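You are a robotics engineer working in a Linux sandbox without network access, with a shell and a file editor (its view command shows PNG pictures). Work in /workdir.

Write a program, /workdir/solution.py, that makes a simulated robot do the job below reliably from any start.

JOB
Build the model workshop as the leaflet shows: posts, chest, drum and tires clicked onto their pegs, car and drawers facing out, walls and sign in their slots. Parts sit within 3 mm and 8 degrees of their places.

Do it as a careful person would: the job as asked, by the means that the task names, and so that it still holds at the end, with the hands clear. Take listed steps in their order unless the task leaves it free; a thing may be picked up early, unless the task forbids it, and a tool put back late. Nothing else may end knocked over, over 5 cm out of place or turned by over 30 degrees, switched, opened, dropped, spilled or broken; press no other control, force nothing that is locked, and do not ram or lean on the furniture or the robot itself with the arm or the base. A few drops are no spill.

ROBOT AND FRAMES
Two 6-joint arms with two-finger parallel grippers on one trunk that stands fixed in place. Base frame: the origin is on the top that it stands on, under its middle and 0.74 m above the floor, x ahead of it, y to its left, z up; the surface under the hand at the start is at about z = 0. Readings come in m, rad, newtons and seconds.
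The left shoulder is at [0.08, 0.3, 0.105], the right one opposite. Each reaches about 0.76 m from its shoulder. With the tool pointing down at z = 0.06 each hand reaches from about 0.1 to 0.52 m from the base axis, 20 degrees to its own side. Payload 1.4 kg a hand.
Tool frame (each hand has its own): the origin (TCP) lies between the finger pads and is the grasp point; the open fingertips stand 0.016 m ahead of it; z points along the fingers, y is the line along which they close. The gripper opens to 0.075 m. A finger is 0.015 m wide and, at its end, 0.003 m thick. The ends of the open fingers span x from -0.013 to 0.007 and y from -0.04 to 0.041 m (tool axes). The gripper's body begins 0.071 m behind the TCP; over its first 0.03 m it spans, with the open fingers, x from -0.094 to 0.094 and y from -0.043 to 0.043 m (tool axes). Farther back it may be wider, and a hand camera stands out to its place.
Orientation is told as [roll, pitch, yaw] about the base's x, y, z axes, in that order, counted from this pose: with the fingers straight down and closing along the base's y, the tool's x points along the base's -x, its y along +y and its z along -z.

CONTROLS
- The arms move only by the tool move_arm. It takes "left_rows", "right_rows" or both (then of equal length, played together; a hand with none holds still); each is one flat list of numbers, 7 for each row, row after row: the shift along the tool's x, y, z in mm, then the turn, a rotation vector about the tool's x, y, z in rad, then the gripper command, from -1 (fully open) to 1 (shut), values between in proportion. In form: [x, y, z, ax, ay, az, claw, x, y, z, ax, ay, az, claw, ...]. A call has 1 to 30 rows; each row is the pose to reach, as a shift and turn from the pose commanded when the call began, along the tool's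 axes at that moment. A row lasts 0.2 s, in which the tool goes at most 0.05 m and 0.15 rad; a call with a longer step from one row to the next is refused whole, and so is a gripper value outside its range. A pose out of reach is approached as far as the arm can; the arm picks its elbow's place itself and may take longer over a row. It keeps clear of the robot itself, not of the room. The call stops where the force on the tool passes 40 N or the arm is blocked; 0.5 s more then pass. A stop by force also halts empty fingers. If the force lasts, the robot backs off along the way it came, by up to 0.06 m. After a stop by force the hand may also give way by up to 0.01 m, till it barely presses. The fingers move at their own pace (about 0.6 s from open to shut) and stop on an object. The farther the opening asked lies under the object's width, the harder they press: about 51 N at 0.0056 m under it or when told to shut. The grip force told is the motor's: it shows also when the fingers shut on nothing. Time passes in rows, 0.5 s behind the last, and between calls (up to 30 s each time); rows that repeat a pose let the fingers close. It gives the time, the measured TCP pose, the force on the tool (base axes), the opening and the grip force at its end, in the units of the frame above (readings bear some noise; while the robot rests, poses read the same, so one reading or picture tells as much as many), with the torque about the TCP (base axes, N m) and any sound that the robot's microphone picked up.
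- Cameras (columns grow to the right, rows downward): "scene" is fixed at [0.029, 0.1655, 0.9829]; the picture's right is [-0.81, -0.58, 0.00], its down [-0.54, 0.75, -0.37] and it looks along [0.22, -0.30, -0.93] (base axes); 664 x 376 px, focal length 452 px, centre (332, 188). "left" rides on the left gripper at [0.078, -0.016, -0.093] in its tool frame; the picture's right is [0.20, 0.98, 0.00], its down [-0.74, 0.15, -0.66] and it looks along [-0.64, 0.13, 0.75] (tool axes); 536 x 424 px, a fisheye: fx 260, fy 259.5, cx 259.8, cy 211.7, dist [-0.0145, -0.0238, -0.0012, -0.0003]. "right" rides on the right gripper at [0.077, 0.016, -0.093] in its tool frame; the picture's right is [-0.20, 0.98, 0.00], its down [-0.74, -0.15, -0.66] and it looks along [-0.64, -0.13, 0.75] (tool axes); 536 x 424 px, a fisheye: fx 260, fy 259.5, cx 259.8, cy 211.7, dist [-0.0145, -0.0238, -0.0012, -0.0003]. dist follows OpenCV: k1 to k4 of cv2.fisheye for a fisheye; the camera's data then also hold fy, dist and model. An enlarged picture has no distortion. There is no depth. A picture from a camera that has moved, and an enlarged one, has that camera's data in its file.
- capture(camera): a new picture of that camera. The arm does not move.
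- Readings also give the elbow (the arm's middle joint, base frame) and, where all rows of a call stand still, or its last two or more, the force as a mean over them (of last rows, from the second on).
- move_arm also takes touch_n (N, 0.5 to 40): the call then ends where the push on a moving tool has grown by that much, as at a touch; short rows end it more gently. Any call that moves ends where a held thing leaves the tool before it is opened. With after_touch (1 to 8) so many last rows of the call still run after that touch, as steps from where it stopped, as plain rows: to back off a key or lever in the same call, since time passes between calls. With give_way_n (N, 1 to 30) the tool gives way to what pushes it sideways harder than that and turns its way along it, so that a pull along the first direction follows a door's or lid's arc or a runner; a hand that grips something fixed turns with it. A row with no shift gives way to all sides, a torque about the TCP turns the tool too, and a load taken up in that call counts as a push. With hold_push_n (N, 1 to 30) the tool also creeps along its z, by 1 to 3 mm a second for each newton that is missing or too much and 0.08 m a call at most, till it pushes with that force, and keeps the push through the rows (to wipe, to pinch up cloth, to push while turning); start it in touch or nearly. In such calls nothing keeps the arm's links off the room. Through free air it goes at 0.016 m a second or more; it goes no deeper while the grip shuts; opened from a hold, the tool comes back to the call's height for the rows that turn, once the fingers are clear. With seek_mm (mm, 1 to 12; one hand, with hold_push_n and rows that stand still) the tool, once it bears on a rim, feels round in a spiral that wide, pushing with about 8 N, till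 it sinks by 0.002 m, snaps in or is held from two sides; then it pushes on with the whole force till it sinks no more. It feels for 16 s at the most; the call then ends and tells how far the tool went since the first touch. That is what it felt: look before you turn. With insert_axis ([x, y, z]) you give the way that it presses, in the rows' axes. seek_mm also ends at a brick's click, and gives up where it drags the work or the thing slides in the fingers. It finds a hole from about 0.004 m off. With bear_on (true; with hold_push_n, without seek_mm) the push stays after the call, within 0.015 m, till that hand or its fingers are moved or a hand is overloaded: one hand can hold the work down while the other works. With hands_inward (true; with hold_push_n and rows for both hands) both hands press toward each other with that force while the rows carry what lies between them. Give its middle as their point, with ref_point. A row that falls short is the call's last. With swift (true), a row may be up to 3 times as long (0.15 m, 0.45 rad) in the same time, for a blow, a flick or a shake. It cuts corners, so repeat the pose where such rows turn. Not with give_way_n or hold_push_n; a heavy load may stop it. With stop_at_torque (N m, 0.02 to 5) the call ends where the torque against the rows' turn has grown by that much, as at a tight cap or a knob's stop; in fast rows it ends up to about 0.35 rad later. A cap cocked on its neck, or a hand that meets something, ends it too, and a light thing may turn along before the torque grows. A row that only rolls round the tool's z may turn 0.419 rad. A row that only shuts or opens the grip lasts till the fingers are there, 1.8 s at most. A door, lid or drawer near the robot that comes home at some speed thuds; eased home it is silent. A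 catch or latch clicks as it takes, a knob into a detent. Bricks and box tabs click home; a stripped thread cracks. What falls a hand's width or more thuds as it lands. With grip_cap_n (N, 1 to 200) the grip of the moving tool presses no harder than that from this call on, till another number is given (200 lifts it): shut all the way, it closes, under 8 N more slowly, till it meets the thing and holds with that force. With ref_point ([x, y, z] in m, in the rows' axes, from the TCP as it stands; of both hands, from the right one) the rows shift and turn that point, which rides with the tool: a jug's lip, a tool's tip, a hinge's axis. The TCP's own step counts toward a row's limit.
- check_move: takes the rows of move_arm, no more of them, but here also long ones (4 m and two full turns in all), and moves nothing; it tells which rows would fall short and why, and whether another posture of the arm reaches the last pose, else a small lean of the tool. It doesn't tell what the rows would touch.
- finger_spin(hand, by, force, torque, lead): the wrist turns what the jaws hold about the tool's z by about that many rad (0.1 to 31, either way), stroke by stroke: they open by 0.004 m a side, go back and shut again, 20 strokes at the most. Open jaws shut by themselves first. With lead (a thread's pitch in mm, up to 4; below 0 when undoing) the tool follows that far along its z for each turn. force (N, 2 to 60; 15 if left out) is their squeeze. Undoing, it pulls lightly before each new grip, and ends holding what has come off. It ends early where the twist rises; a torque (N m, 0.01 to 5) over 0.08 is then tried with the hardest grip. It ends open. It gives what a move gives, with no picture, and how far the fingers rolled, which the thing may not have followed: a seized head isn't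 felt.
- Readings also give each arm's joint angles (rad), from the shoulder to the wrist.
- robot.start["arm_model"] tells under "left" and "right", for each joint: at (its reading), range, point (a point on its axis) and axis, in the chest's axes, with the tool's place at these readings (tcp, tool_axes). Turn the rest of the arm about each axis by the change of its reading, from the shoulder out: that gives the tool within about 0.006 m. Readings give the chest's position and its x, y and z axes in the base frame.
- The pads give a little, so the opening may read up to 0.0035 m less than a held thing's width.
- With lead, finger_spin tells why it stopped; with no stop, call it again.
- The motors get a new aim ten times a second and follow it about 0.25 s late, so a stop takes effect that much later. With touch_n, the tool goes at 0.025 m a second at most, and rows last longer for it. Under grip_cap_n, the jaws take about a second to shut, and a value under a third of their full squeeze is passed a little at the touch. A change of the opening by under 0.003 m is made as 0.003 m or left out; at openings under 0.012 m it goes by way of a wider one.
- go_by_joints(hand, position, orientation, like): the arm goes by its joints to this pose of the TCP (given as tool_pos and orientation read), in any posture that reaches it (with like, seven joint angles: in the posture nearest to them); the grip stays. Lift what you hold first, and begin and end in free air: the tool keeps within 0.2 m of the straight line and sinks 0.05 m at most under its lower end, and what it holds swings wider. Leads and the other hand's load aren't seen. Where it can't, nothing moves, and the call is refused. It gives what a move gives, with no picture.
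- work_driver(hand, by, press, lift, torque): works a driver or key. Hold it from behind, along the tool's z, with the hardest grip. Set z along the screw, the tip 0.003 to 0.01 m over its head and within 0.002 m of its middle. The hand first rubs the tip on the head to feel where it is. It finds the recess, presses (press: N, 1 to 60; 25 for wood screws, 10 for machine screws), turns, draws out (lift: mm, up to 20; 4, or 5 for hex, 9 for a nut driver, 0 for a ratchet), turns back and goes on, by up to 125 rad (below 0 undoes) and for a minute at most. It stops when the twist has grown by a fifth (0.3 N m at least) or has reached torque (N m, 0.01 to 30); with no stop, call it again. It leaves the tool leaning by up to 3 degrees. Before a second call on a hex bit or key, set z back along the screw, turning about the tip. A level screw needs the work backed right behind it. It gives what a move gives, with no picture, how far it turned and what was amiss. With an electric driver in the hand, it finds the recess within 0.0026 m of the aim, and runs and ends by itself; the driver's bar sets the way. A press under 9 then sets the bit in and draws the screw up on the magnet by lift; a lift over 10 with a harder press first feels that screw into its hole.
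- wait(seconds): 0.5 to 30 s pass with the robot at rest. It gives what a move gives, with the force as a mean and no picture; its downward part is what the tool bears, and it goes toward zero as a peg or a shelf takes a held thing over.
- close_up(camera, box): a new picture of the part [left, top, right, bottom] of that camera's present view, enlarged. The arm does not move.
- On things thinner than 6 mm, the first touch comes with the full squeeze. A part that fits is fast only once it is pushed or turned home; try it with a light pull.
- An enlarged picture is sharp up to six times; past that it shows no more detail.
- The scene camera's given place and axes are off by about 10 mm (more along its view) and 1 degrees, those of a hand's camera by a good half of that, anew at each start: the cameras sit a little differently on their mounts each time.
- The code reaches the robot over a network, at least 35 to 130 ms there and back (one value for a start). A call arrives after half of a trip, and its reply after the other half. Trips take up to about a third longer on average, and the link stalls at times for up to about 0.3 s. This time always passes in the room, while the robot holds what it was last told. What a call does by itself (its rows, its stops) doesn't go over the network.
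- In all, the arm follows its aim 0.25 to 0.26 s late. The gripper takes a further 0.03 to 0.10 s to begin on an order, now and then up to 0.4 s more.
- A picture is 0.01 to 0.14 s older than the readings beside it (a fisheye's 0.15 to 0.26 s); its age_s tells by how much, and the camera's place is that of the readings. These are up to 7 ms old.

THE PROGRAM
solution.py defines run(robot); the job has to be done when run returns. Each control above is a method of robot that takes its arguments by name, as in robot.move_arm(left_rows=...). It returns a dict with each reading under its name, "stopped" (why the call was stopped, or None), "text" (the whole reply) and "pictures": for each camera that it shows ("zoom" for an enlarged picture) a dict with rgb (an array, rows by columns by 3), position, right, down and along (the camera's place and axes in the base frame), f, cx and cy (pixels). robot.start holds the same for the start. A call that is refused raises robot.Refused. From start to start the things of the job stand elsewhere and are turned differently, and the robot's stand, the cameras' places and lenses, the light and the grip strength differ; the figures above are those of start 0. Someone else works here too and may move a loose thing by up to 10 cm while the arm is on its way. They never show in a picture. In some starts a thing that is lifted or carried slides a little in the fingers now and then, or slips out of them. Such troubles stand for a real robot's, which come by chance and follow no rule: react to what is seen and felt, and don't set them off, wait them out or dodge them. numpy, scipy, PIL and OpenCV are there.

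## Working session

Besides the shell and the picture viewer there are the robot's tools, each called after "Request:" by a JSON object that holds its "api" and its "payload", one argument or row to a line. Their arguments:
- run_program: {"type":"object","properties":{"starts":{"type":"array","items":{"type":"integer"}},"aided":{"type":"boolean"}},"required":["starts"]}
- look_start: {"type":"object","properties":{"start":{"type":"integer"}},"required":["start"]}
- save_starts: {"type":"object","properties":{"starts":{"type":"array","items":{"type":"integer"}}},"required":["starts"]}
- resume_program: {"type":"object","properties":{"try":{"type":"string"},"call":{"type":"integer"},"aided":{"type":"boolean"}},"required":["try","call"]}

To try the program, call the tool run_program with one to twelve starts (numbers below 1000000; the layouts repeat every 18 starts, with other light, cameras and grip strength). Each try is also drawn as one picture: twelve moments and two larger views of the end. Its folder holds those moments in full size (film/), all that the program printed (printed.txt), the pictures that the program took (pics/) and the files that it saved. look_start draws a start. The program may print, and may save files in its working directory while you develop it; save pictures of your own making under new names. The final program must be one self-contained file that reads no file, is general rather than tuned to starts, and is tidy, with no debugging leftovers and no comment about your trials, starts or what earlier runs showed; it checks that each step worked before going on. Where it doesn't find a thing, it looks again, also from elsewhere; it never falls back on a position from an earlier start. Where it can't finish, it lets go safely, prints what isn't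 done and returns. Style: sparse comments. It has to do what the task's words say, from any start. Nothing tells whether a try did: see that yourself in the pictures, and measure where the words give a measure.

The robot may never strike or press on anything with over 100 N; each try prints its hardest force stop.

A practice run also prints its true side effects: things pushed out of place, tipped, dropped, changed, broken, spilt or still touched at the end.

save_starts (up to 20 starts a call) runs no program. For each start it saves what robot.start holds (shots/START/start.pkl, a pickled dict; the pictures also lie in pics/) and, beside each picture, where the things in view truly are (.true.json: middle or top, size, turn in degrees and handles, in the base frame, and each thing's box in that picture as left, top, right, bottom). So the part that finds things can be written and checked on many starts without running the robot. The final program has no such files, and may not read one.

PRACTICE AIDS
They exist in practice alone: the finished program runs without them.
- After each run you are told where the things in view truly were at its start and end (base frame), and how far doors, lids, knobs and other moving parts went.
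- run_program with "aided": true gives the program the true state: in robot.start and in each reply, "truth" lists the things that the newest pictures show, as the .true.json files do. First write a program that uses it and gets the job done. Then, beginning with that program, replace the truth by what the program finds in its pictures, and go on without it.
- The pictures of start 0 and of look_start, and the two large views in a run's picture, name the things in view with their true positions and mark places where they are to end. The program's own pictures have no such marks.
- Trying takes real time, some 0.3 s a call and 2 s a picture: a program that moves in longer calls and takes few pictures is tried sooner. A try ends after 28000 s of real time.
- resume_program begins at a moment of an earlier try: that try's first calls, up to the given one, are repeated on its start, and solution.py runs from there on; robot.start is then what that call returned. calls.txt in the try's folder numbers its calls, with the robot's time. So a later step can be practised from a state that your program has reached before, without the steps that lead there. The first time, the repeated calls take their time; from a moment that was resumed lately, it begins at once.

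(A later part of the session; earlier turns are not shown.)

```bash
cd /workdir && cat src/e_motion.py src/g_cell.py src/h_plan.py
```

```text
# ---------------------------------------------------------------- moving and looking

def camera_pose(picture):
    U, _, V = np.linalg.svd(np.array([picture["right"], picture["down"], picture["along"]]).T)
    return pose(U @ V, picture["position"])


class Arm:
    """One arm. Its poses are true ones: the readings, corrected by the calibration."""

    def __init__(self, cell, hand):
        self.cell, self.robot, self.hand = cell, cell.robot, hand
        self.offsets, self.drift = np.zeros(6), np.eye(4)
        self.opening, self.held, self.index = OPEN, None, None
        self.read(self.robot.start)
        picture = self.robot.start["pictures"][hand]
        self.mount = self.given_mount = inv(self.reading) @ camera_pose(picture)
        self.lens, self.home = View(picture, np.eye(4)), self.q

    def read(self, reply):
        roll, pitch, yaw = reply[self.hand + "_orientation"]
        self.reading = pose(about(2, yaw) @ about(1, pitch) @ about(0, roll) @ DOWN, reply[self.hand + "_tool_pos"])
        self.width = reply[self.hand + "_width"]
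        self.force = np.array(reply[self.hand + "_contact_force"])

    @property
    def q(self):
        return inverse(self.hand, self.reading) + self.offsets

    @property
    def T(self):
        return self.forward(self.q)

    def chain(self, Q):
        T, joints = chain(self.hand, Q)
        return self.drift @ T, apply(self.drift, joints)

    def forward(self, Q):
        return self.chain(Q)[0]

    def inverse(self, T):
        return inverse(self.hand, inv(self.drift) @ T)

    def room(self, Q):
        """How far the joints stay from their limits."""
        return np.minimum(Q - self.offsets - Q_LOW, Q_HIGH - Q + self.offsets).min(-1)

    def gaps(self, Q, opening=None, load=None, blocks=None):
        """The least distance of the arm, and of the load's points (tool frame), from what is in the way."""
        balls = hand_balls(self.hand, self.opening if opening is None else opening)
        if load is not None:
            balls = np.vstack([balls, np.c_[load, np.zeros(len(load))]])
        T, joints = self.chain(Q)
        links, radii = arm_balls(joints)
        P = np.concatenate([apply_all(T, balls[:, :3]), links], 1)
        blocks = self.cell.blocks(self) if blocks is None else blocks
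        tips = np.r_[balls[:, 2] > 0, np.zeros(len(radii))]
        upper_arm = joints[:, :1] + (joints[:, 1:2] - joints[:, :1]) * np.linspace(0.1, 0.5, 5)[:, None]
        own = norm(upper_arm - (T @ self.mount)[:, None, :3, 3] + 0.015 * (T @ self.mount)[:, None, :3, 2]).min(1) - 0.062
        return np.minimum(least_gap(P, np.r_[balls[:, 3], radii], blocks, TABLE - 8 * MM * tips), own)

    def load(self):
        return None if self.held is None else apply(self.held.local, self.held.kind.sagged)

    def blocks(self, q=None, opening=None):
        """This arm as it stands in the other's way."""
        T, joints = self.chain(self.q if q is None else q)
        half, s = (opening or self.opening) / 2 / MM, side(self.hand)
        out = [Block(*extents, T) for extents in (
            ((-28, 7), half + 9, (-13, 16)), ((-60, 7), half + 20, (-42, -13)), ((-94, 7), half + 23, (-66, -42)),
            ((-96, 8), 46, (-200, -62)), ((8, 105), (-2 * s, 35 * s), (-131, -90)))]
        for a, b, half in zip(joints, joints[1:], (45, 60, 40, 40)):
            out.append(Block(half, half, (-35, norm(b - a) / MM + 35), pose(swing(EZ, b - a), a)))
        return out

    def play(self, poses, **options):
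        """One call through these true poses."""
        claw = float(np.clip(1 - 2 * self.opening / OPEN, -1, 1))
        told = forward(self.hand, self.inverse(np.array(poses)) - self.offsets)
        rows = [[*(D[:3, 3] / MM), *rotvec(D[:3, :3]), claw] for D in inv(self.reading) @ told]
        return self.call(rows, **options)

    def call(self, rows, **options):
        reply = self.robot.move_arm(**{self.hand + "_rows": [float(v) for v in np.ravel(rows)]}, **options)
        self.cell.hear(reply)
        return reply

    def follow(self, path):
        """Goes along joint waypoints, easing in and out of each call."""
        Q = np.vstack([between(a, b, 0.01)[1:] for a, b in zip(path, path[1:])])
        while len(Q):
            Q = np.vstack([between(self.q, Q[0], 0.01), Q[1:]])
            T = self.forward(Q)
            turns = np.arccos(np.clip(((T[1:, :3, :3] * T[:-1, :3, :3]).sum((1, 2)) - 1) / 2, -1, 1))
            cost = np.maximum.reduce([norm(np.diff(T[:, :3, 3], axis=0)) / 0.035, turns / 0.12,
                                      np.abs(np.diff(Q, axis=0)).max(1) / 0.13])
            s = np.r_[0, np.cumsum(cost + 1e-9)]
            last = np.searchsorted(s, 23, "right") - 1
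            n = int(s[last]) + 3
            speed = np.minimum(np.minimum(np.arange(1, n + 1), np.arange(n, 0, -1)), 2.5)
            at = np.cumsum(speed) / speed.sum() * s[last]
            rows = np.stack([np.interp(at, s, column) for column in Q.T], 1)
            reply = self.play(self.forward(np.vstack([rows, rows[-1]])))
            if reply["stopped"] or norm(self.T[:3, 3] - T[last, :3, 3]) > 0.02:
                raise Trouble(f"the {self.hand} arm was held up on its way")
            Q = Q[last + 1:]

    def way(self, q, margin=0.018):
        blocks, load = self.cell.blocks(self), self.load()
        return route(self.q, q, lambda Q: self.gaps(Q, load=load, blocks=blocks), margin, self.cell.rng)

    def travel(self, q):
        path = self.room(q) > 0 and (self.way(q) or self.way(q, 0.008))
        if not path:
            raise Trouble(f"no free way for the {self.hand} arm")
        self.follow(path)

    def slide(self, T, step=0.012, rest=1, **options):
        """Goes straight to the pose."""
        start = self.T
        d = delta(start, T)
        n = int(min(max(norm(d[:3]) / step, norm(d[3:]) / 0.08), 26)) + 1
        reply = self.play([nudge(start, d * min(k / n, 1)) for k in range(1, n + rest + 1)], **options)
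        if reply["stopped"] and not options:
            raise Trouble(f"the {self.hand} hand ran into something")
        if "out of reach" in reply["text"] and norm(self.T[:3, 3] - T[:3, 3]) > 3 * MM:
            raise Trouble(f"the {self.hand} hand fell short")
        return reply

    def settle(self, T, points=(0, 0, 0), tolerance=0.7 * MM, tries=4):
        """Corrects the pose till it is right at these points of the tool's frame."""
        for k in range(tries):
            miss = norm((apply(self.T, points) - apply(T, points)) * [1, 1, 0.6]).max()
            if miss < tolerance * (1 + 0.1 * k) and norm(delta(self.T, T)[3:]) < 0.6 * DEG:
                return
            self.slide(T)

    def grip(self, opening, rows=4, **options):
        self.opening = opening
        return self.play([self.T] * rows, **options)

    def press(self, force, rows=10, sway=np.zeros(3), **options):
        """Bears straight down; with a sway, it rubs to and fro meanwhile."""
        poses = [shift(*(sway * np.sin(k * np.pi / 7))) @ self.T for k in range(rows)]
        return self.play(poses, hold_push_n=force, insert_axis=(-self.T[2, :3]).tolist(), **options)

    def view(self, points=None, least=90):
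        """A new picture from the hand, enlarged on these points."""
        if points is None:
            picture = self.robot.capture(camera=self.hand)["pictures"][self.hand]
        else:
            uv = self.lens.project(apply(inv(self.T @ self.mount), points))
            lo, hi = np.clip([uv.min(0), uv.max(0)], 0, self.lens.size * [1, 0.78])
            half = np.clip((hi - lo).max(), least, 330) / 2
            middle = np.clip((lo + hi) / 2, half + [35, 0], self.lens.size - half - [50, 0])
            frame = [int(round(v)) for v in np.r_[middle - half, middle + half]]
            picture = self.robot.close_up(camera=self.hand, box=frame)["pictures"]["zoom"]
        q = inverse(self.hand, camera_pose(picture) @ inv(self.given_mount))
        view = View(picture, self.forward(q + self.offsets) @ self.mount)
        view.arm, view.q, view.width = self, q, self.width
        return view

    def vantages(self, target, distance, cost, count=1, margin=0.025, owner=None, blocks=None):
        """Joint angles from which the camera has a free view of the target, cheapest first.

        cost takes the camera poses and the joint angles."""
        rng, n = self.cell.rng, 5000
        R = about(2, rng.uniform(-np.pi, np.pi, n)) @ about(1, rng.uniform(-0.7, 0.6, n))
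        R = R @ about(0, rng.uniform(-0.7, 0.7, n)) @ DOWN
        up = rng.uniform(0.15, 0.5, n)
        sight = np.c_[np.zeros(n), -np.sin(up), np.cos(up)] * rng.uniform(*distance, (n, 1))
        T = pose(R, target - (R @ apply(self.mount, sight)[..., None])[..., 0])
        Q = self.inverse(T)
        ok = self.room(Q) > 0.03
        Q, eyes = Q[ok], T[ok] @ self.mount
        order = np.argsort(cost(eyes, Q))
        blocks = self.cell.blocks(self) if blocks is None else blocks
        screens = [b for b in blocks if b.gap(target) > 2 * MM
                   and not (b.owner and (b.owner in ("unknown", owner) or b.owner.astray))]
        found = []
        for batch in np.array_split(order, len(order) // 60 + 1):
            if len(found) >= count or not len(batch):
                break
            line = target + (eyes[batch, None, :3, 3] - target) * np.linspace(0.04, 0.8, 40)[:, None]
            clear = least_gap(line, np.zeros(40), screens, -1) > 3 * MM
            found += list(Q[batch][clear & (self.gaps(Q[batch], load=self.load(), blocks=blocks) > margin)])
        return np.array(found[:count]).reshape(-1, 6)

    def effort(self, Q):
        return np.abs(Q - self.q).max(-1)


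# ---------------------------------------------------------------- the table and what is on it

PARK = np.array([-0.5, -0.5, 1.85, 1.35, 1.57, 0])
STANDS = [Block(46, 46, (0, 55)), Block((-300, 32), 32, (0, 1200))]
STANDS += [Block((10, 118), (y - 55, y + 55), (0, 135)) for y in (-300, 300)]
STANDS += [Block((18, 102), (y - 106, y + 106), (0, 14)) for y in (-300, 300)]
WALL_TOP, DECK_TOP, RACK_TOP, SLOT_FLOOR = 0.0965, 0.0512, 0.0165, 0.007
RACK_SLOTS = [shift(0, -0.045 * k, RACK_TOP if k < 3 else SLOT_FLOOR) for k in range(4)]
PEGS = np.array([(-81, 2), (5, 2), (82, 0), (52, -44), (52, 48), (72, 48)]) * MM
FINGER_SHAPE = Shape([Solid(FINGER[FINGER[:, 2] >= -8 * MM] / MM), Solid(FINGER[FINGER[:, 2] <= -8 * MM] / MM)])
BODY_SHAPE = Shape([box((-96, 8), 64, (-90, -58))])


def hand_shapes(T, width, grow):
    out = shift(0, width / 2, 0)
    return [(FINGER_SHAPE, T @ out, grow), (FINGER_SHAPE, T @ MIRROR @ out, grow), (BODY_SHAPE, T, grow)]


def hand_screens(view, grow=1.5 * MM):
    """The parts of its own hand that hide things from the view."""
    return hand_shapes(view.T @ inv(view.arm.mount), view.width, grow)


def furniture(W):
    """The rack, the leaflet stands and the other kit's mat, which stand together; W is the long wall's place."""
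    leaflet, backs = W @ shift(0.146, 0, 0) @ turn(EY * 29 * DEG), W @ shift(0.152, 0, 0) @ turn(EY * 8 * DEG)
    return [Block(71, (-158, 23), (0, 16), W), Block((0, 200), (-620, -188), (0, 310), leaflet),
            Block((0, 200), (-172, 700), (0, 275), backs), Block((0, 200), (-1100, -630), (0, 275), backs),
            Block((-170, 150), (72, 700), (0, 42), W)]


class Thing:
    """A part. It lies on the table, or rides on its parent: the slab or an arm. Astray, it has to be looked for."""

    def __init__(self, kind, T=None, astray=True):
        self.kind, self.local, self.astray = kind, T, astray
        self.parent = self.seat = None
        self.shunned, self.share = np.zeros(kind.costs.shape), 1

    @property
    def T(self):
        return self.local if self.parent is None else self.parent.T @ self.local

    def put(self, T, parent=None):
        self.parent, self.local = parent, T if parent is None else inv(parent.T) @ T

    @property
    def middle(self):
        return apply(self.T, self.kind.shape.centre)

    def shun(self, index, cost):
        """Makes a grasp that failed less welcome; after many failures the part is left alone."""
        self.shunned[index[0], np.arange(index[1] - 2, index[1] + 3) % len(LEANS)] += cost
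        if self.shunned.sum() > 40:
            self.shunned += np.inf

    def blocks(self, T=None):
        T = self.T if T is None else T
        return [Block(*b.extents, T, self) for b in self.kind.blocks]


class Cell:
    def __init__(self, robot):
        self.robot, self.rng = robot, np.random.default_rng(1)
        self.arms = [Arm(self, hand) for hand in HANDS]
        self.calibration = Calibration(self.arms)
        self.things, self.slab, self.rack = [], None, None
        self.clicked = self.watching = False
        self.fixed = [Block(1000, 1000, (0, 85), owner="unknown"), Block((470, 1000), 1000, (0, 280), owner="unknown")]

    def hear(self, reply):
        for arm in self.arms:
            arm.read(reply)
        self.clicked |= any(sound in str(reply.get("heard")) for sound in ("snap", "click"))
        for arm in self.arms:
            if arm.held and arm.width < 1.5 * MM:
                thing, arm.held = arm.held, None
                thing.put(self.grounded(thing.kind, thing.T))
                self.lose(thing, "slipped out of the hand")

    def lose(self, thing, how="is not where it was"):
        thing.astray, thing.seat = True, None
        raise Trouble(f"the {thing.kind.name} {how}")

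    def other(self, arm):
        return self.arms[arm is self.arms[0]]

    def scenery(self, *without):
        return STANDS + self.fixed + [b for t in self.things if t not in without and t.local is not None for b in t.blocks()]

    def blocks(self, arm):
        strays = [Block(1000, 1000, (0, 32), owner="unknown")] * any(t.astray for t in self.things)
        return self.scenery(arm.held) + self.other(arm).blocks() + strays

    def level(self, P, kind=None):
        """The height of what bears a thing at these places."""
        z = np.zeros(np.shape(P)[:-1])
        floors = [(self.rack, (-145, 135), (-650, 37), TABLE), (self.slab.T, 120, 80, SLAB_TOP),
                  (self.rack, 71, (-158, 23), SLOT_FLOOR if kind in PLATES else RACK_TOP)]
        floors += [(t.T, 25, 58, DECK_TOP) for t in self.things if t.kind is DECK and t.seat is not None]
        for T, x, y, top in floors:
            z = np.where(Block(x, y, 500, T).gap(P) < 0, top, z)
        return z

    def grounded(self, kind, T):
        middle = apply(T, kind.shape.centre)
        return kind.resting(kind.levelled(T), middle, self.level(middle, kind))

    def even(self, P, size):
        return np.ptp(self.level(np.asarray(P)[..., None, :] + ring(size, 0, n=8)), axis=-1) == 0

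    def free_spots(self, thing, blocks, count=12):
        """Resting poses at well-spread free places on the table and the slab."""
        kind, size = thing.kind, min(thing.kind.shape.radius, 0.05)
        if kind in WALLS:
            slots = [self.rack @ slot @ flip for slot in RACK_SLOTS[:3] for flip in LONG_WALL.turns]
            return np.array([T for T in slots if all(b.gap(T[:3, 3] + 0.04 * EZ) > 0.015 for b in blocks)])
        P = np.array(list(itertools.product(np.arange(0.16, 0.48, 0.01), np.arange(-0.42, 0.25, 0.01), [0])))
        P[:, 2] = self.level(P)
        on_slab = apply(inv(self.slab.T), P)[:, :2]
        roomy = (np.abs(on_slab) < np.array([0.104, 0.066]) - size).all(1) & (cdist(on_slab, PEGS).min(1) > size + 4 * MM)
        P = P[np.where(P[:, 2] > TABLE, roomy & (size < 0.03) & (P[:, 2] == SLAB_TOP), self.even(P, size + 4 * MM))]
        room = np.min([np.where(b.hi[2] > P[:, 2] + 3 * MM, b.gap(P + 0.01 * EZ), 1) for b in blocks], 0) - size
        P, merit = P[room > 0.012], np.minimum(room[room > 0.012], 0.07)
        rests = [R for R in kind.rests if R is UPRIGHT or R[2] @ thing.T[2, :3] > 0.9 or thing.T[2, 2] < -0.5]
        poses = [np.zeros((0, 4, 4))]
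        for _ in range(min(count, len(P))):
            p = P[merit.argmax()]
            merit = np.minimum(merit, 0.5 * norm(P - p))
            for R in rests if p[2] < SLAB_TOP else [UPRIGHT]:
                T = kind.resting(about(2, np.arange(0, 360, 15) * DEG) @ R, p, p[2])
                higher = [b for b in blocks if b.hi[2] > p[2] + 3 * MM]
                poses.append(T[least_gap(apply_all(T, kind.skin), np.zeros(len(kind.skin)), higher, -1) > 0.012])
        return np.concatenate(poses)

    def park(self, arm):
        if np.abs(arm.q - PARK - arm.offsets).max() > 0.1:
            arm.travel(PARK + arm.offsets)


# ---------------------------------------------------------------- planning grasps

CLEAR = 4.5 * MM
BACK_OFF = shift(0, 0, -0.05)
CARRY_COST = 2.0


class Move:
    """One carry: the part's pose and the grasp at both ends. It ends in the seat, at a free spot or in the other hand."""

    def __init__(self, arm, start, index, goal, end, cost, release=None):
        self.arm, self.start, self.index, self.goal, self.end, self.cost = arm, start, index, goal, end, cost
        self.release = index if release is None else release


def rise_of(kind, T):
    """How far a part is lifted straight up from these poses."""
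    return np.maximum(0.045 - T[..., 2, 3] - (T[..., 2, :3] @ kind.shape.points.T).min(-1), kind.rise)


def grasp_costs(arm, kind, poses, blocks, steep=0.5):
    """For each pose of a part and each of its grasps, how awkward it is to come down on it."""
    tools = poses[:, None, None] @ kind.grasps
    tilt = np.arccos(np.clip(-tools[..., 2, 2], -1, 1))
    roll = np.abs(np.arcsin(np.clip(tools[..., 2, 1], -1, 1)))
    cost = kind.costs + steep * (tilt / 0.8) ** 2 + (roll / 0.2) ** 2
    cost[(tilt > 1.1) | (roll > 0.3)] = np.inf
    rises = rise_of(kind, poses)
    for width in set(kind.widths):
        at = np.argwhere(np.isfinite(cost) & (kind.widths == width)[:, None])
        T = np.repeat(tools[tuple(at.T)][None], 3, 0)
        T[..., 2, 3] += np.outer([0, 0.4, 1], rises[at[:, 0]])
        Q = arm.inverse(T)
        room, gap = arm.room(Q).min(0), np.full(len(at), FAR)
        for level in Q:
            ok = np.flatnonzero((room > 0.03) & (gap > 2 * MM))
            for i in np.split(ok, range(500, len(ok), 500)) if len(ok) else ():
                gap[i] = np.minimum(gap[i], arm.gaps(level[i], width + 2 * CLEAR, blocks=blocks))
        extra = 2 * ramp(room, 0.16, 0.03) ** 2 + 3 * ramp(gap, 9 * MM, 2 * MM) ** 2
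        cost[tuple(at.T)] += np.where((room > 0.03) & (gap > 2 * MM), extra, np.inf)
    return cost


@functools.cache
def hands_apart(kind):
    """The gap between the hands, for each grasp of the left and each of the right."""
    G = kind.grasps[np.isfinite(kind.costs)]
    left, right = (hand_balls(hand, 0.025, 4) for hand in HANDS)
    P = apply_all(G, right[:, :3]).reshape(-1, 3)
    return np.array([((cdist(apply(g, left[:, :3]), P) - left[:, 3:]).min(0).reshape(len(G), -1) - right[:, 3]).min(1)
                     for g in G])


class Planner:
    """Finds the cheapest way to bring a part to its seat."""

    def __init__(self, cell, thing, seat, blocks):
        self.cell, self.arms, self.thing, self.kind, self.blocks = cell, cell.arms, thing, thing.kind, blocks
        self.seats = seat @ self.kind.turns
        self.puts = [grasp_costs(arm, self.kind, self.seats, blocks, 6 if self.kind in PEGGED else 2) for arm in self.arms]

    def next_move(self, blocks_now=None):
        """With blocks_now, the part is only to be put where it can be reached later."""
        thing, kind = self.thing, self.kind
        if thing.parent in self.arms:
            self.starts, self.takes = thing.T[None], np.full((2, 1) + kind.costs.shape, np.inf)
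            self.takes[self.arms.index(thing.parent), 0][thing.parent.index] = 0
        else:
            self.starts = thing.T @ kind.turns
            self.takes = [grasp_costs(arm, kind, self.starts, blocks_now or self.blocks) + thing.shunned for arm in self.arms]
        if np.min(self.takes) == np.inf:
            return None
        moves = [] if blocks_now else [self.cheapest(self.seats, self.puts, "seat")]
        for way in (self.by_spot, self.by_hand)[:1 if blocks_now else 2]:
            if all(m is None or m.cost > CARRY_COST + 0.5 for m in moves):
                moves.append(way())
        return min(filter(None, moves), key=lambda m: m.cost, default=None)

    def cheapest(self, goals, puts, end, leans=None):
        totals = np.array([t.min(0) + p.min(0) for t, p in zip(self.takes, puts)])
        a, i, j = np.unravel_index(totals.argmin(), totals.shape)
        if totals[a, i, j] == np.inf:
            return None
        arm, grasp = self.arms[a], self.kind.grasps[i, j]
        Q = arm.inverse(self.starts @ grasp)
        s = (self.takes[a][:, i, j] + 0.05 * arm.effort(Q)).argmin()
        g = (puts[a][:, i, j] + 0.05 * np.abs(arm.inverse(goals @ grasp) - Q[s]).max(1)).argmin()
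        lean = 0 if leans is None else leans[a][g, i, j]
        return Move(arm, self.starts[s], (i, j), goals[g], end, totals[a, i, j], (i, (j + lean) % len(LEANS)))

    def by_spot(self):
        """By way of free spots, where the part may be let go a little aslant, to drop onto its base."""
        spots = self.cell.free_spots(self.thing, self.blocks)
        if not len(spots):
            return None
        holds = [grasp_costs(arm, self.kind, spots, self.blocks) for arm in self.arms]
        slants = np.array([0, -1, 1, -2, 2, -3, 3] if self.kind.shape.radius < 0.03 else [0])
        eased = [np.array([np.roll(h, -k, 2) + 0.25 * k * k for k in slants]) for h in holds]
        leans, eased = [slants[e.argmin(0)] for e in eased], [e.min(0) for e in eased]
        to_go = np.full((len(spots), 1, 1), np.inf)
        for _ in range(3):
            onward = [h + np.minimum(p.min(0), (e + to_go).min(0)) for h, p, e in zip(holds, self.puts, eased)]
            to_go = CARRY_COST + np.min(onward, (0, 2, 3))[:, None, None]
        if self.thing.parent in self.arms:
            to_go = np.minimum(to_go, 100)
        return self.cheapest(spots, [e + to_go for e in eased], "spot", leans)

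    def by_hand(self):
        """From hand to hand, once or twice."""
        kind, rng, n = self.kind, self.cell.rng, 1500
        if kind not in PLATES:
            return None
        usable = np.isfinite(kind.costs)
        index, G = np.argwhere(usable), kind.grasps[usable]
        R = about(1, rng.uniform(-0.9, 0.1, n)) @ about(0, rng.uniform(-0.6, 0.6, n)) @ about(2, rng.uniform(0, 6.3, n))
        air = pose(R, rng.uniform([0.25, -0.2, 0.08], [0.46, 0.15, 0.26], (n, 3)))
        air = air[least_gap(apply_all(air, kind.skin), np.zeros(len(kind.skin)), self.blocks, TABLE) > 0.02]
        rooms = [arm.room(arm.inverse(air[:, None] @ G)) for arm in self.arms]
        meets = np.float32(rooms[0].T > 0.12) @ np.float32(rooms[1] > 0.12)
        apart, hold = hands_apart(kind), 0.3 * kind.costs[usable]
        step = 1.5 * CARRY_COST + 4 * ramp(apart, 0.06, 0.025) ** 2 + 3 / (meets + 1) + hold + hold[:, None]
        step[(apart < 0.025) | (meets < 1)] = np.inf
        for _ in range(40):
            steps, puts = (step, step.T), [p.min(0)[usable] for p in self.puts]
            onward = [np.minimum(puts[a], (steps[a] + puts[1 - a]).min(1)) for a in (0, 1)]
            totals = np.array([self.takes[a].min(0)[usable][:, None] + steps[a] + onward[1 - a] for a in (0, 1)])
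            a, g, h = np.unravel_index(totals.argmin(), totals.shape)
            if totals[a, g, h] == np.inf:
                return None
            pair = (h, g) if a else (g, h)
            room = np.minimum(rooms[0][:, pair[0]], rooms[1][:, pair[1]])
            for k in np.argsort(-room)[:min(25, (room > 0.12).sum())]:
                if self.can_meet(air[k] @ G[list(pair)]):
                    start = self.starts[self.takes[a][(slice(None), *index[g])].argmin()]
                    return Move(self.arms[a], start, tuple(index[g]), air[k], "hand", totals[a, g, h], tuple(index[h]))
            step[pair] = np.inf
        return None

    def can_meet(self, tools):
        Q = [arm.inverse(np.array([T, T @ BACK_OFF])) for arm, T in zip(self.arms, tools)]
        return all(arm.room(q).min() > 0.05 and arm.gaps(q, 0.025, blocks=self.blocks + other.blocks(p[0], 0.025)).min() > 0.012
                   for arm, other, q, p in zip(self.arms, self.arms[::-1], Q, Q[::-1]))
```

```bash
cd /workdir && cat src/i_find.py
```

```text
# ---------------------------------------------------------------- finding the parts

SURVEY = np.array([(0.36, 0.26), (0.32, 0.38), (0.22, 0.15), (0.22, -0.06), (0.42, -0.04), (0.42, -0.3), (0.24, -0.3)])
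RACK_SHAPE = Shape([box(70, (-157, 22), (0, 15.5))])


def apart(kind, A, B):
    """The distance and the angle between two poses of a part, given its symmetry."""
    traces = ((A @ kind.turns)[:, :3, :3] * B[:3, :3]).sum((1, 2))
    angle = np.arccos(np.clip((traces.max() - 1) / 2 if kind.order else A[:3, 2] @ B[:3, 2], -1, 1))
    return norm(apply(A, kind.shape.centre) - apply(B, kind.shape.centre)), angle


def guesses(kind, view, spot, level, count=10):
    """Distinct resting poses near the spot whose outline covers the most of the part's colour."""
    cover = cv2.resize(view.cue(kind.colour) - 0.3, None, fx=0.25, fy=0.25, interpolation=cv2.INTER_AREA)
    reach = int((0.01 + 0.25 * kind.shape.radius) * view.f[0] / norm(spot - view.eye) / 4) + 1
    padded, rated = np.pad(cover, reach), []
    painted = [s for s in kind.shape.solids if s.colour == kind.colour] or kind.shape.solids
    for rest in kind.rests:
        for yaw in np.arange(0, 360, 10 if kind.order or abs(rest[2, 2]) < 0.9 else 360) * DEG:
            T, outline = kind.resting(about(2, yaw) @ rest, spot, level), np.zeros_like(cover)
            for s in painted:
                cv2.fillConvexPoly(outline, cv2.convexHull(np.int32(view.project(apply(T, s.points)) * 4 - 8)), 1, shift=4)
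            _, merit, _, at = cv2.minMaxLoc(cv2.matchTemplate(padded, outline, cv2.TM_CCORR))
            middle = apply(T, kind.shape.centre)
            moved = view.on_level(view.project(middle) + 4 * (np.array(at) - reach), middle[2])
            rated.append((merit, shift(*(moved - middle)) @ T))
    kept = []
    for _, T in sorted(rated, key=lambda r: -r[0]):
        if len(kept) < count and all(apart(kind, T, other)[1] > 40 * DEG for other in kept):
            kept.append(T)
    return kept


def flips(kind, T):
    """The other ways in which the part could lie with much the same outline."""
    centre = shift(*kind.shape.centre)
    turned = [T @ centre @ turn(axis * np.pi) @ inv(centre) for axis in np.eye(3)]
    return [F for F in turned if apart(kind, T, F)[1] > 1 and kind.levelled(F)[2] @ F[2, :3] > 0.9]


def in_sight(view, P, screens):
    return np.all([view.shows(view.project(P))] + [s.entry(T, view.eye, P - view.eye, grow) > 1 for s, T, grow in screens], 0)


def colour_share(kind, T, view, screens):
    """How much of what would be seen of the part has its colour."""
    P = apply(T, np.random.default_rng(0).uniform(kind.shape.lo, kind.shape.hi, (400, 3)))
    seen = in_sight(view, P, screens) & np.isfinite(kind.shape.entry(T, view.eye, P - view.eye))
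    return view.read(kind.colour, view.project(P))[seen].sum() / (seen.sum() + 5)


def face_points(view, T, x, z, depth):
    """A grid (mm) on the broad face that is turned to the camera, and how squarely that is seen."""
    eye = apply(inv(T), view.eye)
    x, z = np.meshgrid(x, z)
    return apply(T, np.stack([x, 0 * x - depth, z], -1) * np.sign([-eye[1], -eye[1], 1]) * MM), abs(unit(eye)[1])


def lettering(view, T):
    """Evidence for or against the sign's lettering at this pose."""
    P, square = face_points(view, T, np.arange(-93.25, 91, 0.5), np.arange(27.25, 1.5, -0.5), 2.3)
    face = view.read("any", view.project(P))[..., 0]
    model = cv2.GaussianBlur(cv2.resize(LETTERING, None, fx=3, fy=4, interpolation=cv2.INTER_NEAREST), (0, 0), 1.2)
    thirds = [cv2.matchTemplate(face[:, k:k + 139], model[:, k:k + 115], cv2.TM_CCOEFF_NORMED).max() for k in (0, 115, 230)]
    return 300 * (np.median(thirds) - 0.42) * (square > 0.25)


def drawers(view, T, screens):
    """Evidence against the chest's drawers being on the side where this pose has them."""
    P, square = face_points(view, T, np.arange(-11, 12), np.arange(8.4, 24.4, 0.2), 8)
    clear = in_sight(view, P.reshape(-1, 3), screens).reshape(P.shape[:2]).all(0)
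    if square < 0.25 or clear.sum() < 6:
        return 0
    profile = np.median(view.read("any", view.project(P))[:, clear, 1], 1)
    stripes = np.percentile(np.abs(profile - gaussian_filter1d(profile, 5, mode="nearest")), 60)
    return -90 * (ramp(stripes, 0.012, 0.035) if apply(inv(T), view.eye)[1] > 0 else ramp(stripes, 0.008, 0.004))


def bareness(view, T, screens):
    """Evidence against tires at this pose, if the mat's lines run on through their outline."""
    P = apply(T, np.random.default_rng(0).uniform((-5, -5, 3), (5, 5, 19), (1500, 3)) * MM)
    uv = view.project(P)
    lines = (view.read("sooty", uv) - view.read("dark", uv))[in_sight(view, P, screens)]
    return -60 * ramp(np.mean(lines > 0.04), 0.04, 0.1) if len(lines) else 0


def tire_marks(view, uv, pixel):
    """How much each cell of a level grid looks like an evenly dark ring, with a pale hub or without."""
    light = cv2.GaussianBlur(np.log(view.read("hsv", uv)[..., 2] + 0.03), (0, 0), 0.8)

    def around(r):
        return np.sort([np.roll(light, np.int32(np.rint(p[:2])), (0, 1)) for p in ring(r / pixel, 0, n=8)], 0)
    rubber = around(7 * MM)[5:].mean(0)
    dark = ramp(around(0.017)[2:5].mean(0) - rubber, -0.3, 0.25)
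    grey = view.read("hsv", uv)[..., 1] < 0.55
    return cv2.dilate(np.float32(dark * (0.25 * dark ** 2 + ramp(light - rubber, 0.05, 0.3)) * grey), disc(9))


def patches(kind, views, screens, blocks):
    """The places in reach where the views show the part's colour, the most striking first."""
    pixel, size = 1.5 * MM, min(0.55 * kind.shape.radius, 0.025)
    total = count = 0
    if not views:
        return []
    for view in views:
        P, uv, shown = flatten(view, (0.3, -0.06), 0.46, 0.023 if kind is TIRES else 0.014, pixel)
        shown &= (unit(view.eye - P)[..., 2] > 0.5) & (np.abs(P[..., 0] - 0.33) < 0.28)
        cue = (tire_marks(view, uv, pixel) if kind is TIRES else view.read(kind.colour, uv)) * shown
        at = np.nonzero(cue > 0.1)
        D = P[at] - view.eye
        free = np.all([shape.entry(T, view.eye, D, 4 * grow) > 1.06 for shape, T, grow in screens(view)], 0)
        line = view.eye + D[:, None] * np.linspace(0.56, 1.06, 6)[:, None]
        free &= least_gap(line, np.zeros(6), blocks, -1) > 4 * MM if len(D) else True
        cue[at] *= free
        cue *= cue > 0.1
        shown[at] &= free
        total, count = total + cue, count + shown
    cue = np.float32(total / (count + 0.5))
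    merit = cv2.GaussianBlur(cue, (0, 0), 0.5 * size / pixel) - cv2.GaussianBlur(cue, (0, 0), 1.5 * size / pixel)
    tops = np.nonzero((merit == cv2.dilate(merit, np.ones((21, 21), np.uint8))) & (merit > 0.02))
    spots = []
    for p in P[tops][np.argsort(-merit[tops])][:6]:
        for _ in range(3):
            weight = cue ** 2 * (norm(P - p) < kind.shape.radius)
            p = np.tensordot(weight, P, 2) / weight.sum()
        if all(norm(p - other) > 0.02 for other in spots):
            spots.append(p)
    return spots


def sign_guesses(views):
    """Places and headings of the sign, from pairs of pale end caps with a navy line between them; the best first."""
    pixel, found = 1.5 * MM, []
    for view in views:
        P, uv, shown = flatten(view, view.eye, 0.3, 0.03, pixel)
        pale = np.sqrt(view.read("smooth", uv).min(-1))
        spots = cv2.GaussianBlur(cv2.morphologyEx(pale, cv2.MORPH_TOPHAT, disc(11)), (0, 0), 1.3)
        spots *= cv2.erode(np.uint8(shown), disc(11))
        tops = (spots == cv2.dilate(spots, disc(9))) & (spots > 0.06)
        caps, strength = P[tops], ramp(spots[tops], 0, 0.15)
        for i, j in np.argwhere(np.triu(np.abs(cdist(caps, caps) - 0.238) < 7 * MM)):
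            line, across = np.linspace(caps[i], caps[j], 50)[3:-3], unit(np.cross(caps[j] - caps[i], EZ))
            rgb = view.read("smooth", view.project(line + np.array([-20, -2.5, 0, 2.5, 20])[:, None, None] * MM * across))
            navy = (rgb[..., 2] - rgb[..., 0]) / (rgb[..., 2] + rgb[..., 0] + 0.1)
            on, beside = navy[1:4].max(0), navy[::4].max(0)
            merit = (ramp(on - beside, 0, 0.08) * ramp(on, -0.1, 0)).mean() * min(strength[i], strength[j])
            found.append((merit, pose(about(2, heading(caps[j] - caps[i])), line.mean(0))))
    kept = []
    for merit, T in sorted(found, key=lambda f: -f[0]):
        if merit > 0.3 and all(norm(T[:3, 3] - other[:3, 3]) > 0.015 for other in kept):
            kept.append(T)
    return kept[:2]


def rack_guess(view):
    """The place of the long wall, from the pale tops of the two side walls beside it."""
    pixel = 1.5 * MM
    P, uv, shown = flatten(view, view.on_level(view.c - [0, 70], WALL_TOP), 0.22, WALL_TOP, pixel)
    pale = np.sqrt(view.read("smooth", uv).min(-1))
    ridge = np.clip(pale - np.maximum(np.roll(pale, 4, 0), np.roll(pale, -4, 0)), -0.05, 0.12) * shown
    x, y = np.meshgrid(*[np.arange(-52, 53) * pixel] * 2)
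    found = []
    for yaw in np.arange(-30, 31, 1.5) * DEG:
        along, across = x * np.cos(yaw) + y * np.sin(yaw), y * np.cos(yaw) - x * np.sin(yaw)
        lines = (np.abs(along) < 0.068) * ramp(np.abs(np.abs(across) - 0.0225), 4 * MM, MM)
        merit = cv2.filter2D(np.float32(ridge), -1, np.float32(lines))
        at = np.unravel_index(merit.argmax(), merit.shape)
        found.append((merit[at], pose(about(2, yaw), P[at] * [1, 1, 0]) @ shift(0, 0.0675, 0)))
    return max(found, key=lambda f: f[0])[1]


def finger_marks(opening):
    line = np.array([(6.5, 23, -48), (6.5, 14.4, -28), (6.5, 6.7, -8), (6.3, 2.9, 16), (6.3, 0.1, 16), (-5.1, 0.1, 16),
                     (-27.8, 0.1, -13)]) * MM + [0, opening / 2, 0]
    marks = []
    for s in BOTH:
        P = line * [1, s, 1]
        marks += [(a, b, away, unit(0.6 * EX - EZ), "dark", 1.0)
                  for a, b, away in zip(P, P[1:], [s * EY] * 3 + [EZ, EZ, unit(EZ - EX)])]
    return Shape([box(1, 1, (-300, -299))], marks)


class Finder(Cell):
    def known(self, thing=None):
        shapes = [(t.kind.shape, t.T, MM) for t in self.things if t not in (thing, self.slab) and not t.astray]
        return shapes + ([] if self.rack is None else [(RACK_SHAPE, self.rack, 0)])

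    def screens(self, view, thing):
        other = self.other(view.arm)
        return hand_screens(view) + hand_shapes(other.T, other.width, 3 * MM) + self.known(thing)

    def refit(self, kind, T, cov, view, thing=None, mm=4, mean=None):
        """Fits a part that is about this many mm off in the picture."""
        mean, screens = T if mean is None else mean, self.screens(view, thing)
        pixels = MM * view.scale(kind.shape, T)
        reach = [r for r in (3 * pixels, 1.2 * pixels) if r > 9] + [8, 4]
        starts = [T] + sweep(kind.shape, T, cov, view, screens, 2.5 * mm * pixels)
        return likeliest([fit(kind.shape, start, cov, [view], screens, reach, mean) for start in starts], mean, cov)

    def fit_resting(self, kind, T, view, thing=None, mm=4):
        middle, mean = apply(T, kind.shape.centre), self.grounded(kind, T)
        tilt = 3.5 if kind is POST and mean[2, 2] < 0.5 else 1.0
        tilt += 0 if self.even(middle, kind.shape.radius) else 0.08 / kind.shape.radius
        cov = about_point(spread((mm, mm, 1.5), (tilt, tilt, mm if kind in PLATES else 2 * mm)), mean, middle)
        return self.refit(kind, mean, cov, view, thing, mm)

    def judge(self, kind, T, view):
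        """Fits a resting part, and counts the look of its faces toward the evidence."""
        found, screens = self.fit_resting(kind, T, view), self.screens(view, None)
        if kind is SIGN:
            found.evidence = 0.15 * found.evidence + lettering(view, found.T)
        elif kind is CHEST:
            found.evidence += drawers(view, found.T, screens)
        elif kind is TIRES:
            found.evidence += bareness(view, found.T, screens)
        return found

    def zoom(self, arm, middle, size):
        return arm.view(middle + np.vstack([np.eye(3), -np.eye(3)]) * size)

    def visit(self, target, distance, cost, arm=None, owner=None):
        """Brings a camera to the cheapest free view of the target, and returns its arm.

        cost takes the directions from the target."""
        arm = arm or self.arms[int(target[1] < 0.08)]
        for arm in (arm, self.other(arm)):
            self.park(self.other(arm))
            for q in arm.vantages(target, distance, lambda E, Q: cost(unit(E[:, :3, 3] - target)) + 0.05 * arm.effort(Q),
                                  3, 0.018, owner):
                path = arm.way(q)
                if path:
                    arm.follow(path)
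                    return arm
        return None

    def survey(self, places, slant=0.0):
        """Wide views of these places from above."""
        views = []
        for xy in places:
            way = unit(np.r_[slant * self.rng.normal(size=2), 1])
            arm = self.visit(np.r_[xy, 0.04], (0.24, 0.31), lambda d: -3 * d @ way)
            if arm:
                views.append(arm.view())
        return views

    def sight_slab(self, arm):
        """Adds the slab, as seen from where the arm is, to the calibration."""
        known = self.calibration.slab
        view = arm.view(None if known is None else apply(known, SLAB.shape.points))
        found = Fit(None)
        if known is not None:
            doubt = self.calibration.doubt(arm, arm.q[None])[0] + spread(3, 0.5)
            found = fit(SLAB.shape, known, doubt, [view], hand_screens(view, 5 * MM), (30, 15, 5, 3))
        if found.share < 0.7:
            view = view if known is None else arm.view()
            found = self.seek_slab(view)
        if found.share < 0.7 or found.count < 100:
            return False
        self.calibration.add_slab(view, found)
        return True

    def calibrate(self, arm, count):
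        """Looks at the slab from the poses that tell most about the arm."""
        self.park(self.other(arm))
        cal, seen = self.calibration, 0
        for attempt in range(count + 8):
            if cal.slab is None:
                middle = np.array([0.3, 0.02, 0]) + min(attempt, 2) * self.rng.uniform(-0.04, 0.04, 3) * [1, 1, 0]
                Q = arm.vantages(middle, (0.25, 0.32), lambda E, Q: self.rng.random(len(Q)) * attempt * 0.1 + norm(E[:, :2, 3] - middle[:2]))
            else:
                def cost(E, Q):
                    low = unit(E[:, :3, 3] - cal.slab[:3, 3])[:, 2] < 0.6
                    return 0.8 * arm.effort(Q) + 20 * low - np.linalg.slogdet(cal.doubt(arm, Q))[1] + 20 * (arm.effort(Q) < 0.3)
                Q = arm.vantages(cal.slab[:3, 3], (0.17, 0.33), cost)
            if len(Q):
                arm.travel(Q[0])
                seen += self.sight_slab(arm)
            if seen == count:
                return
        if seen < 3:
            raise Trouble("the slab was not found")

    def sight_fingers(self, arm):
        """Ties the camera to the fingertips, seen against the slab."""
        arm.opening = OPEN
        self.park(self.other(arm))
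        over = apply(self.slab.T, 0.045 * EZ)
        for q in arm.vantages(self.slab.T[:3, 3], (0.15, 0.19), lambda E, Q: norm(arm.forward(Q)[:, :3, 3] - over), 3, 0.012):
            arm.travel(q)
            view = arm.view(apply(arm.T, [[0, -0.06, -0.02], [0, 0.06, -0.02], [0, 0, 0.03]]))
            view.T = arm.mount
            found = fit(finger_marks(view.width), np.eye(4), spread(3, 0.6), [view], (), (30, 15, 6, 3))
            SHOW(view, found, "fingers", dd(delta(np.eye(4), found.T)))
            if found.share > 0.7:
                return self.calibration.add_fingers(arm, inv(found.T) @ arm.mount)

    def fit_slab(self, view):
        T = self.slab.T
        mean = pose(about(2, heading(T[:, 0])), (*T[:2, 3], SLAB_TOP))
        found = self.refit(SLAB, T, spread((3, 3, 2), (0.5, 0.5, 1.5)), view, None, 6, mean)
        SHOW(view, found, "slab", dd(delta(T, found.T)))
        return found

    def check_slab(self, arm, near=None):
        """Renews the slab's pose from where the arm is, with a close look at the place `near` if one is given."""
        whole = apply(self.slab.T, SLAB.shape.points)
        close = [] if near is None else [near + np.vstack([np.eye(3), -np.eye(3)]) * 0.075]
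        for points in close + [whole, None]:
            found = self.fit_slab(arm.view(points))
            if found.count > 90 and found.share > (0.5 if points is None else 0.65):
                return self.slab.put(found.T)
        self.lose(self.slab)

    def find_slab(self):
        for slant in (0, 0.2, 0.3, 0.4):
            for view in self.survey([self.slab.T[:2, 3] + self.rng.normal(size=2) * 0.15 * slant], slant):
                found = self.fit_slab(view)
                if found.share < 0.7:
                    found = max(found, self.seek_slab(view), key=lambda f: f.evidence)
                if found.share > 0.55 and found.count > 100:
                    self.slab.astray = False
                    return self.slab.put(found.T)
        raise Trouble("the slab was not found")

    def seek_slab(self, view):
        """Looks for the slab all over the view; what stands on it goes with it."""
        fits = []
        for T in slab_guesses(view):
            riders = [(t.kind.shape, T @ t.local, 2 * MM) for t in self.things if t.parent and t.parent is self.slab]
            screens = hand_screens(view, 5 * MM) + riders
            fits.append(fit(SLAB.shape, T, spread((12, 12, 10), 3), [view], screens, (30, 20, 10, 5, 3)))
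        return max(fits, key=lambda f: f.share * (f.count > 100))

    def identify(self, kind, spot, starts=(), arm=None):
        """How a part near the spot lies, from as many views as it takes to tell; None if it is not there."""
        size, distance = kind.shape.radius + 0.012, (0.2, 0.28) if kind in PLATES else (0.14, 0.22)
        if kind in PLATES:
            across = starts[0][:3, 1] if len(starts) else np.zeros(3)
            arm = self.visit(spot, distance, lambda d: 3 * np.abs(d[:, 2] - 0.75) - np.abs(d @ across), arm)
        else:
            steepness = 0.85 if kind is CHEST else 1
            arm = self.visit(spot, (0.18, 0.25), lambda d: 2 * np.abs(d[:, 2] - steepness), arm)
        if arm is None:
            return None
        view = self.zoom(arm, spot, size)
        if kind.colour:
            starts = list(starts) + guesses(kind, view, spot, self.level(spot, kind))
        if kind is TIRES:
            starts.append(kind.resting(UPRIGHT, spot, self.level(spot)))
        fits = [self.judge(kind, T, view) for T in starts]
        if kind not in (TIRES, *PLATES):
            fits = [f for f in fits if colour_share(kind, f.T, view, self.screens(view, None)) > 0.15]
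        if not fits or max(f.share for f in fits) < 0.35:
            SHOW(view, Fit(None), "none " + kind.name, spot)
            return None
        fits += [self.judge(kind, T, view) for T in flips(kind, max(fits, key=lambda f: f.evidence).T)]
        SHOW(view, max(fits, key=lambda f: f.evidence), "first " + kind.name, sorted(round(f.evidence) for f in fits)[-4:])
        rivals, seen = [[f.evidence, f.T] for f in fits], [unit(view.eye - spot)]
        for _ in range(4):
            rivals.sort(key=lambda r: -r[0])
            lead, T = rivals[0]
            rivals = rivals[:1] + [r for r in rivals if r[0] > lead - 40 and apart(kind, r[1], T)[1] > 0.5]
            if len(rivals) == 1 and lead > 25 or lead < -20:
                break
            middle = apply(T, kind.shape.centre)
            telling = T[:3, 1 if kind in PLATES or kind is CHEST and T[2, 2] > 0.5 else 2]

            def cost(d):
                return 4 * np.maximum(0.6 - d[:, 2], 0) - cdist(d, seen).min(1) - 0.5 * np.abs(d @ telling)
            arm = self.visit(middle, distance, cost, arm)
            if arm is None:
                break
            view = self.zoom(arm, middle, size)
            seen.append(unit(view.eye - middle))
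            for rival in rivals[::-1]:
                found = self.judge(kind, rival[1], view)
                rival[:] = rival[0] + found.evidence, found.T if found.share > 0.45 else rival[1]
            SHOW(view, found, "more " + kind.name, [round(r[0]) for r in rivals])
        lead, T = max(rivals, key=lambda r: r[0])
        LOG("identified", kind.name, round(lead), apply(T, kind.shape.centre), T[2, :3], T[:3, 0])
        return T if lead > 25 else None

    def find_rack(self, views):
        """Adds the rack, with the furniture that stands by it, if the views show its walls."""
        def fits(view):
            W = rack_guess(view)
            walls = [(kind, W @ slot) for kind, slot in zip((LONG_WALL, SIDE_WALL, SIDE_WALL), RACK_SLOTS)]
            return [fit(kind.shape, T, spread((5, 3, 2), (1, 0.5, 1.5)), [view],
                        hand_screens(view) + [(k.shape, F, MM) for k, F in walls if F is not T] + [(RACK_SHAPE, W, 0)],
                        (10, 6, 3)) for kind, T in walls]
        found = max(map(fits, views), key=lambda walls: sum(f.evidence for f in walls), default=[])
        LOG("rack", [(round(f.share, 2), round(f.count), f.T[:3, 3]) for f in found])
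        if sum(f.evidence for f in found) < 40:
            return False
        places = [f.T @ inv(slot) for f, slot in zip(found, RACK_SLOTS)]
        middle, way = np.median([T[:3, 3] for T in places], 0), np.median([T[:3, 0] for T in places], 0)
        self.rack = pose(about(2, heading(way)), middle * [1, 1, 0])
        self.fixed = furniture(self.rack)
        return True

    def find(self, thing, views=()):
        """Looks where the part should be, around there, and then all over the table. If it is gone, it is struck off."""
        kind, T, tried = thing.kind, None, []
        if thing.local is not None:
            T = self.identify(kind, thing.middle, [thing.T])
        for slant in (0, 0.1, 0.3, 0.5) if kind.colour else ():
            if T is not None:
                break
            if slant or not views:
                views = self.survey(SURVEY if slant or thing.local is None else [thing.middle[:2]], slant)
            spots = patches(kind, views, lambda v: hand_screens(v) + self.known(), STANDS + self.fixed[kind is SIGN:])
            LOG("spots", kind.name, np.round(spots, 3).tolist())
            leads = [(F[:3, 3] - 0.012 * EZ, [F]) for F in sign_guesses(views if kind is SIGN else [])]
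            leads += [(p, []) for p in spots if sum(norm(p - other) < 0.015 for other in tried) < 2][:4]
            for spot, starts in leads:
                if T is None:
                    T = self.identify(kind, spot, starts)
                    tried.append(spot)
        if T is None:
            print(f"a {kind.name} was not found")
            return self.things.remove(thing)
        thing.put(T)
        thing.astray = False
```

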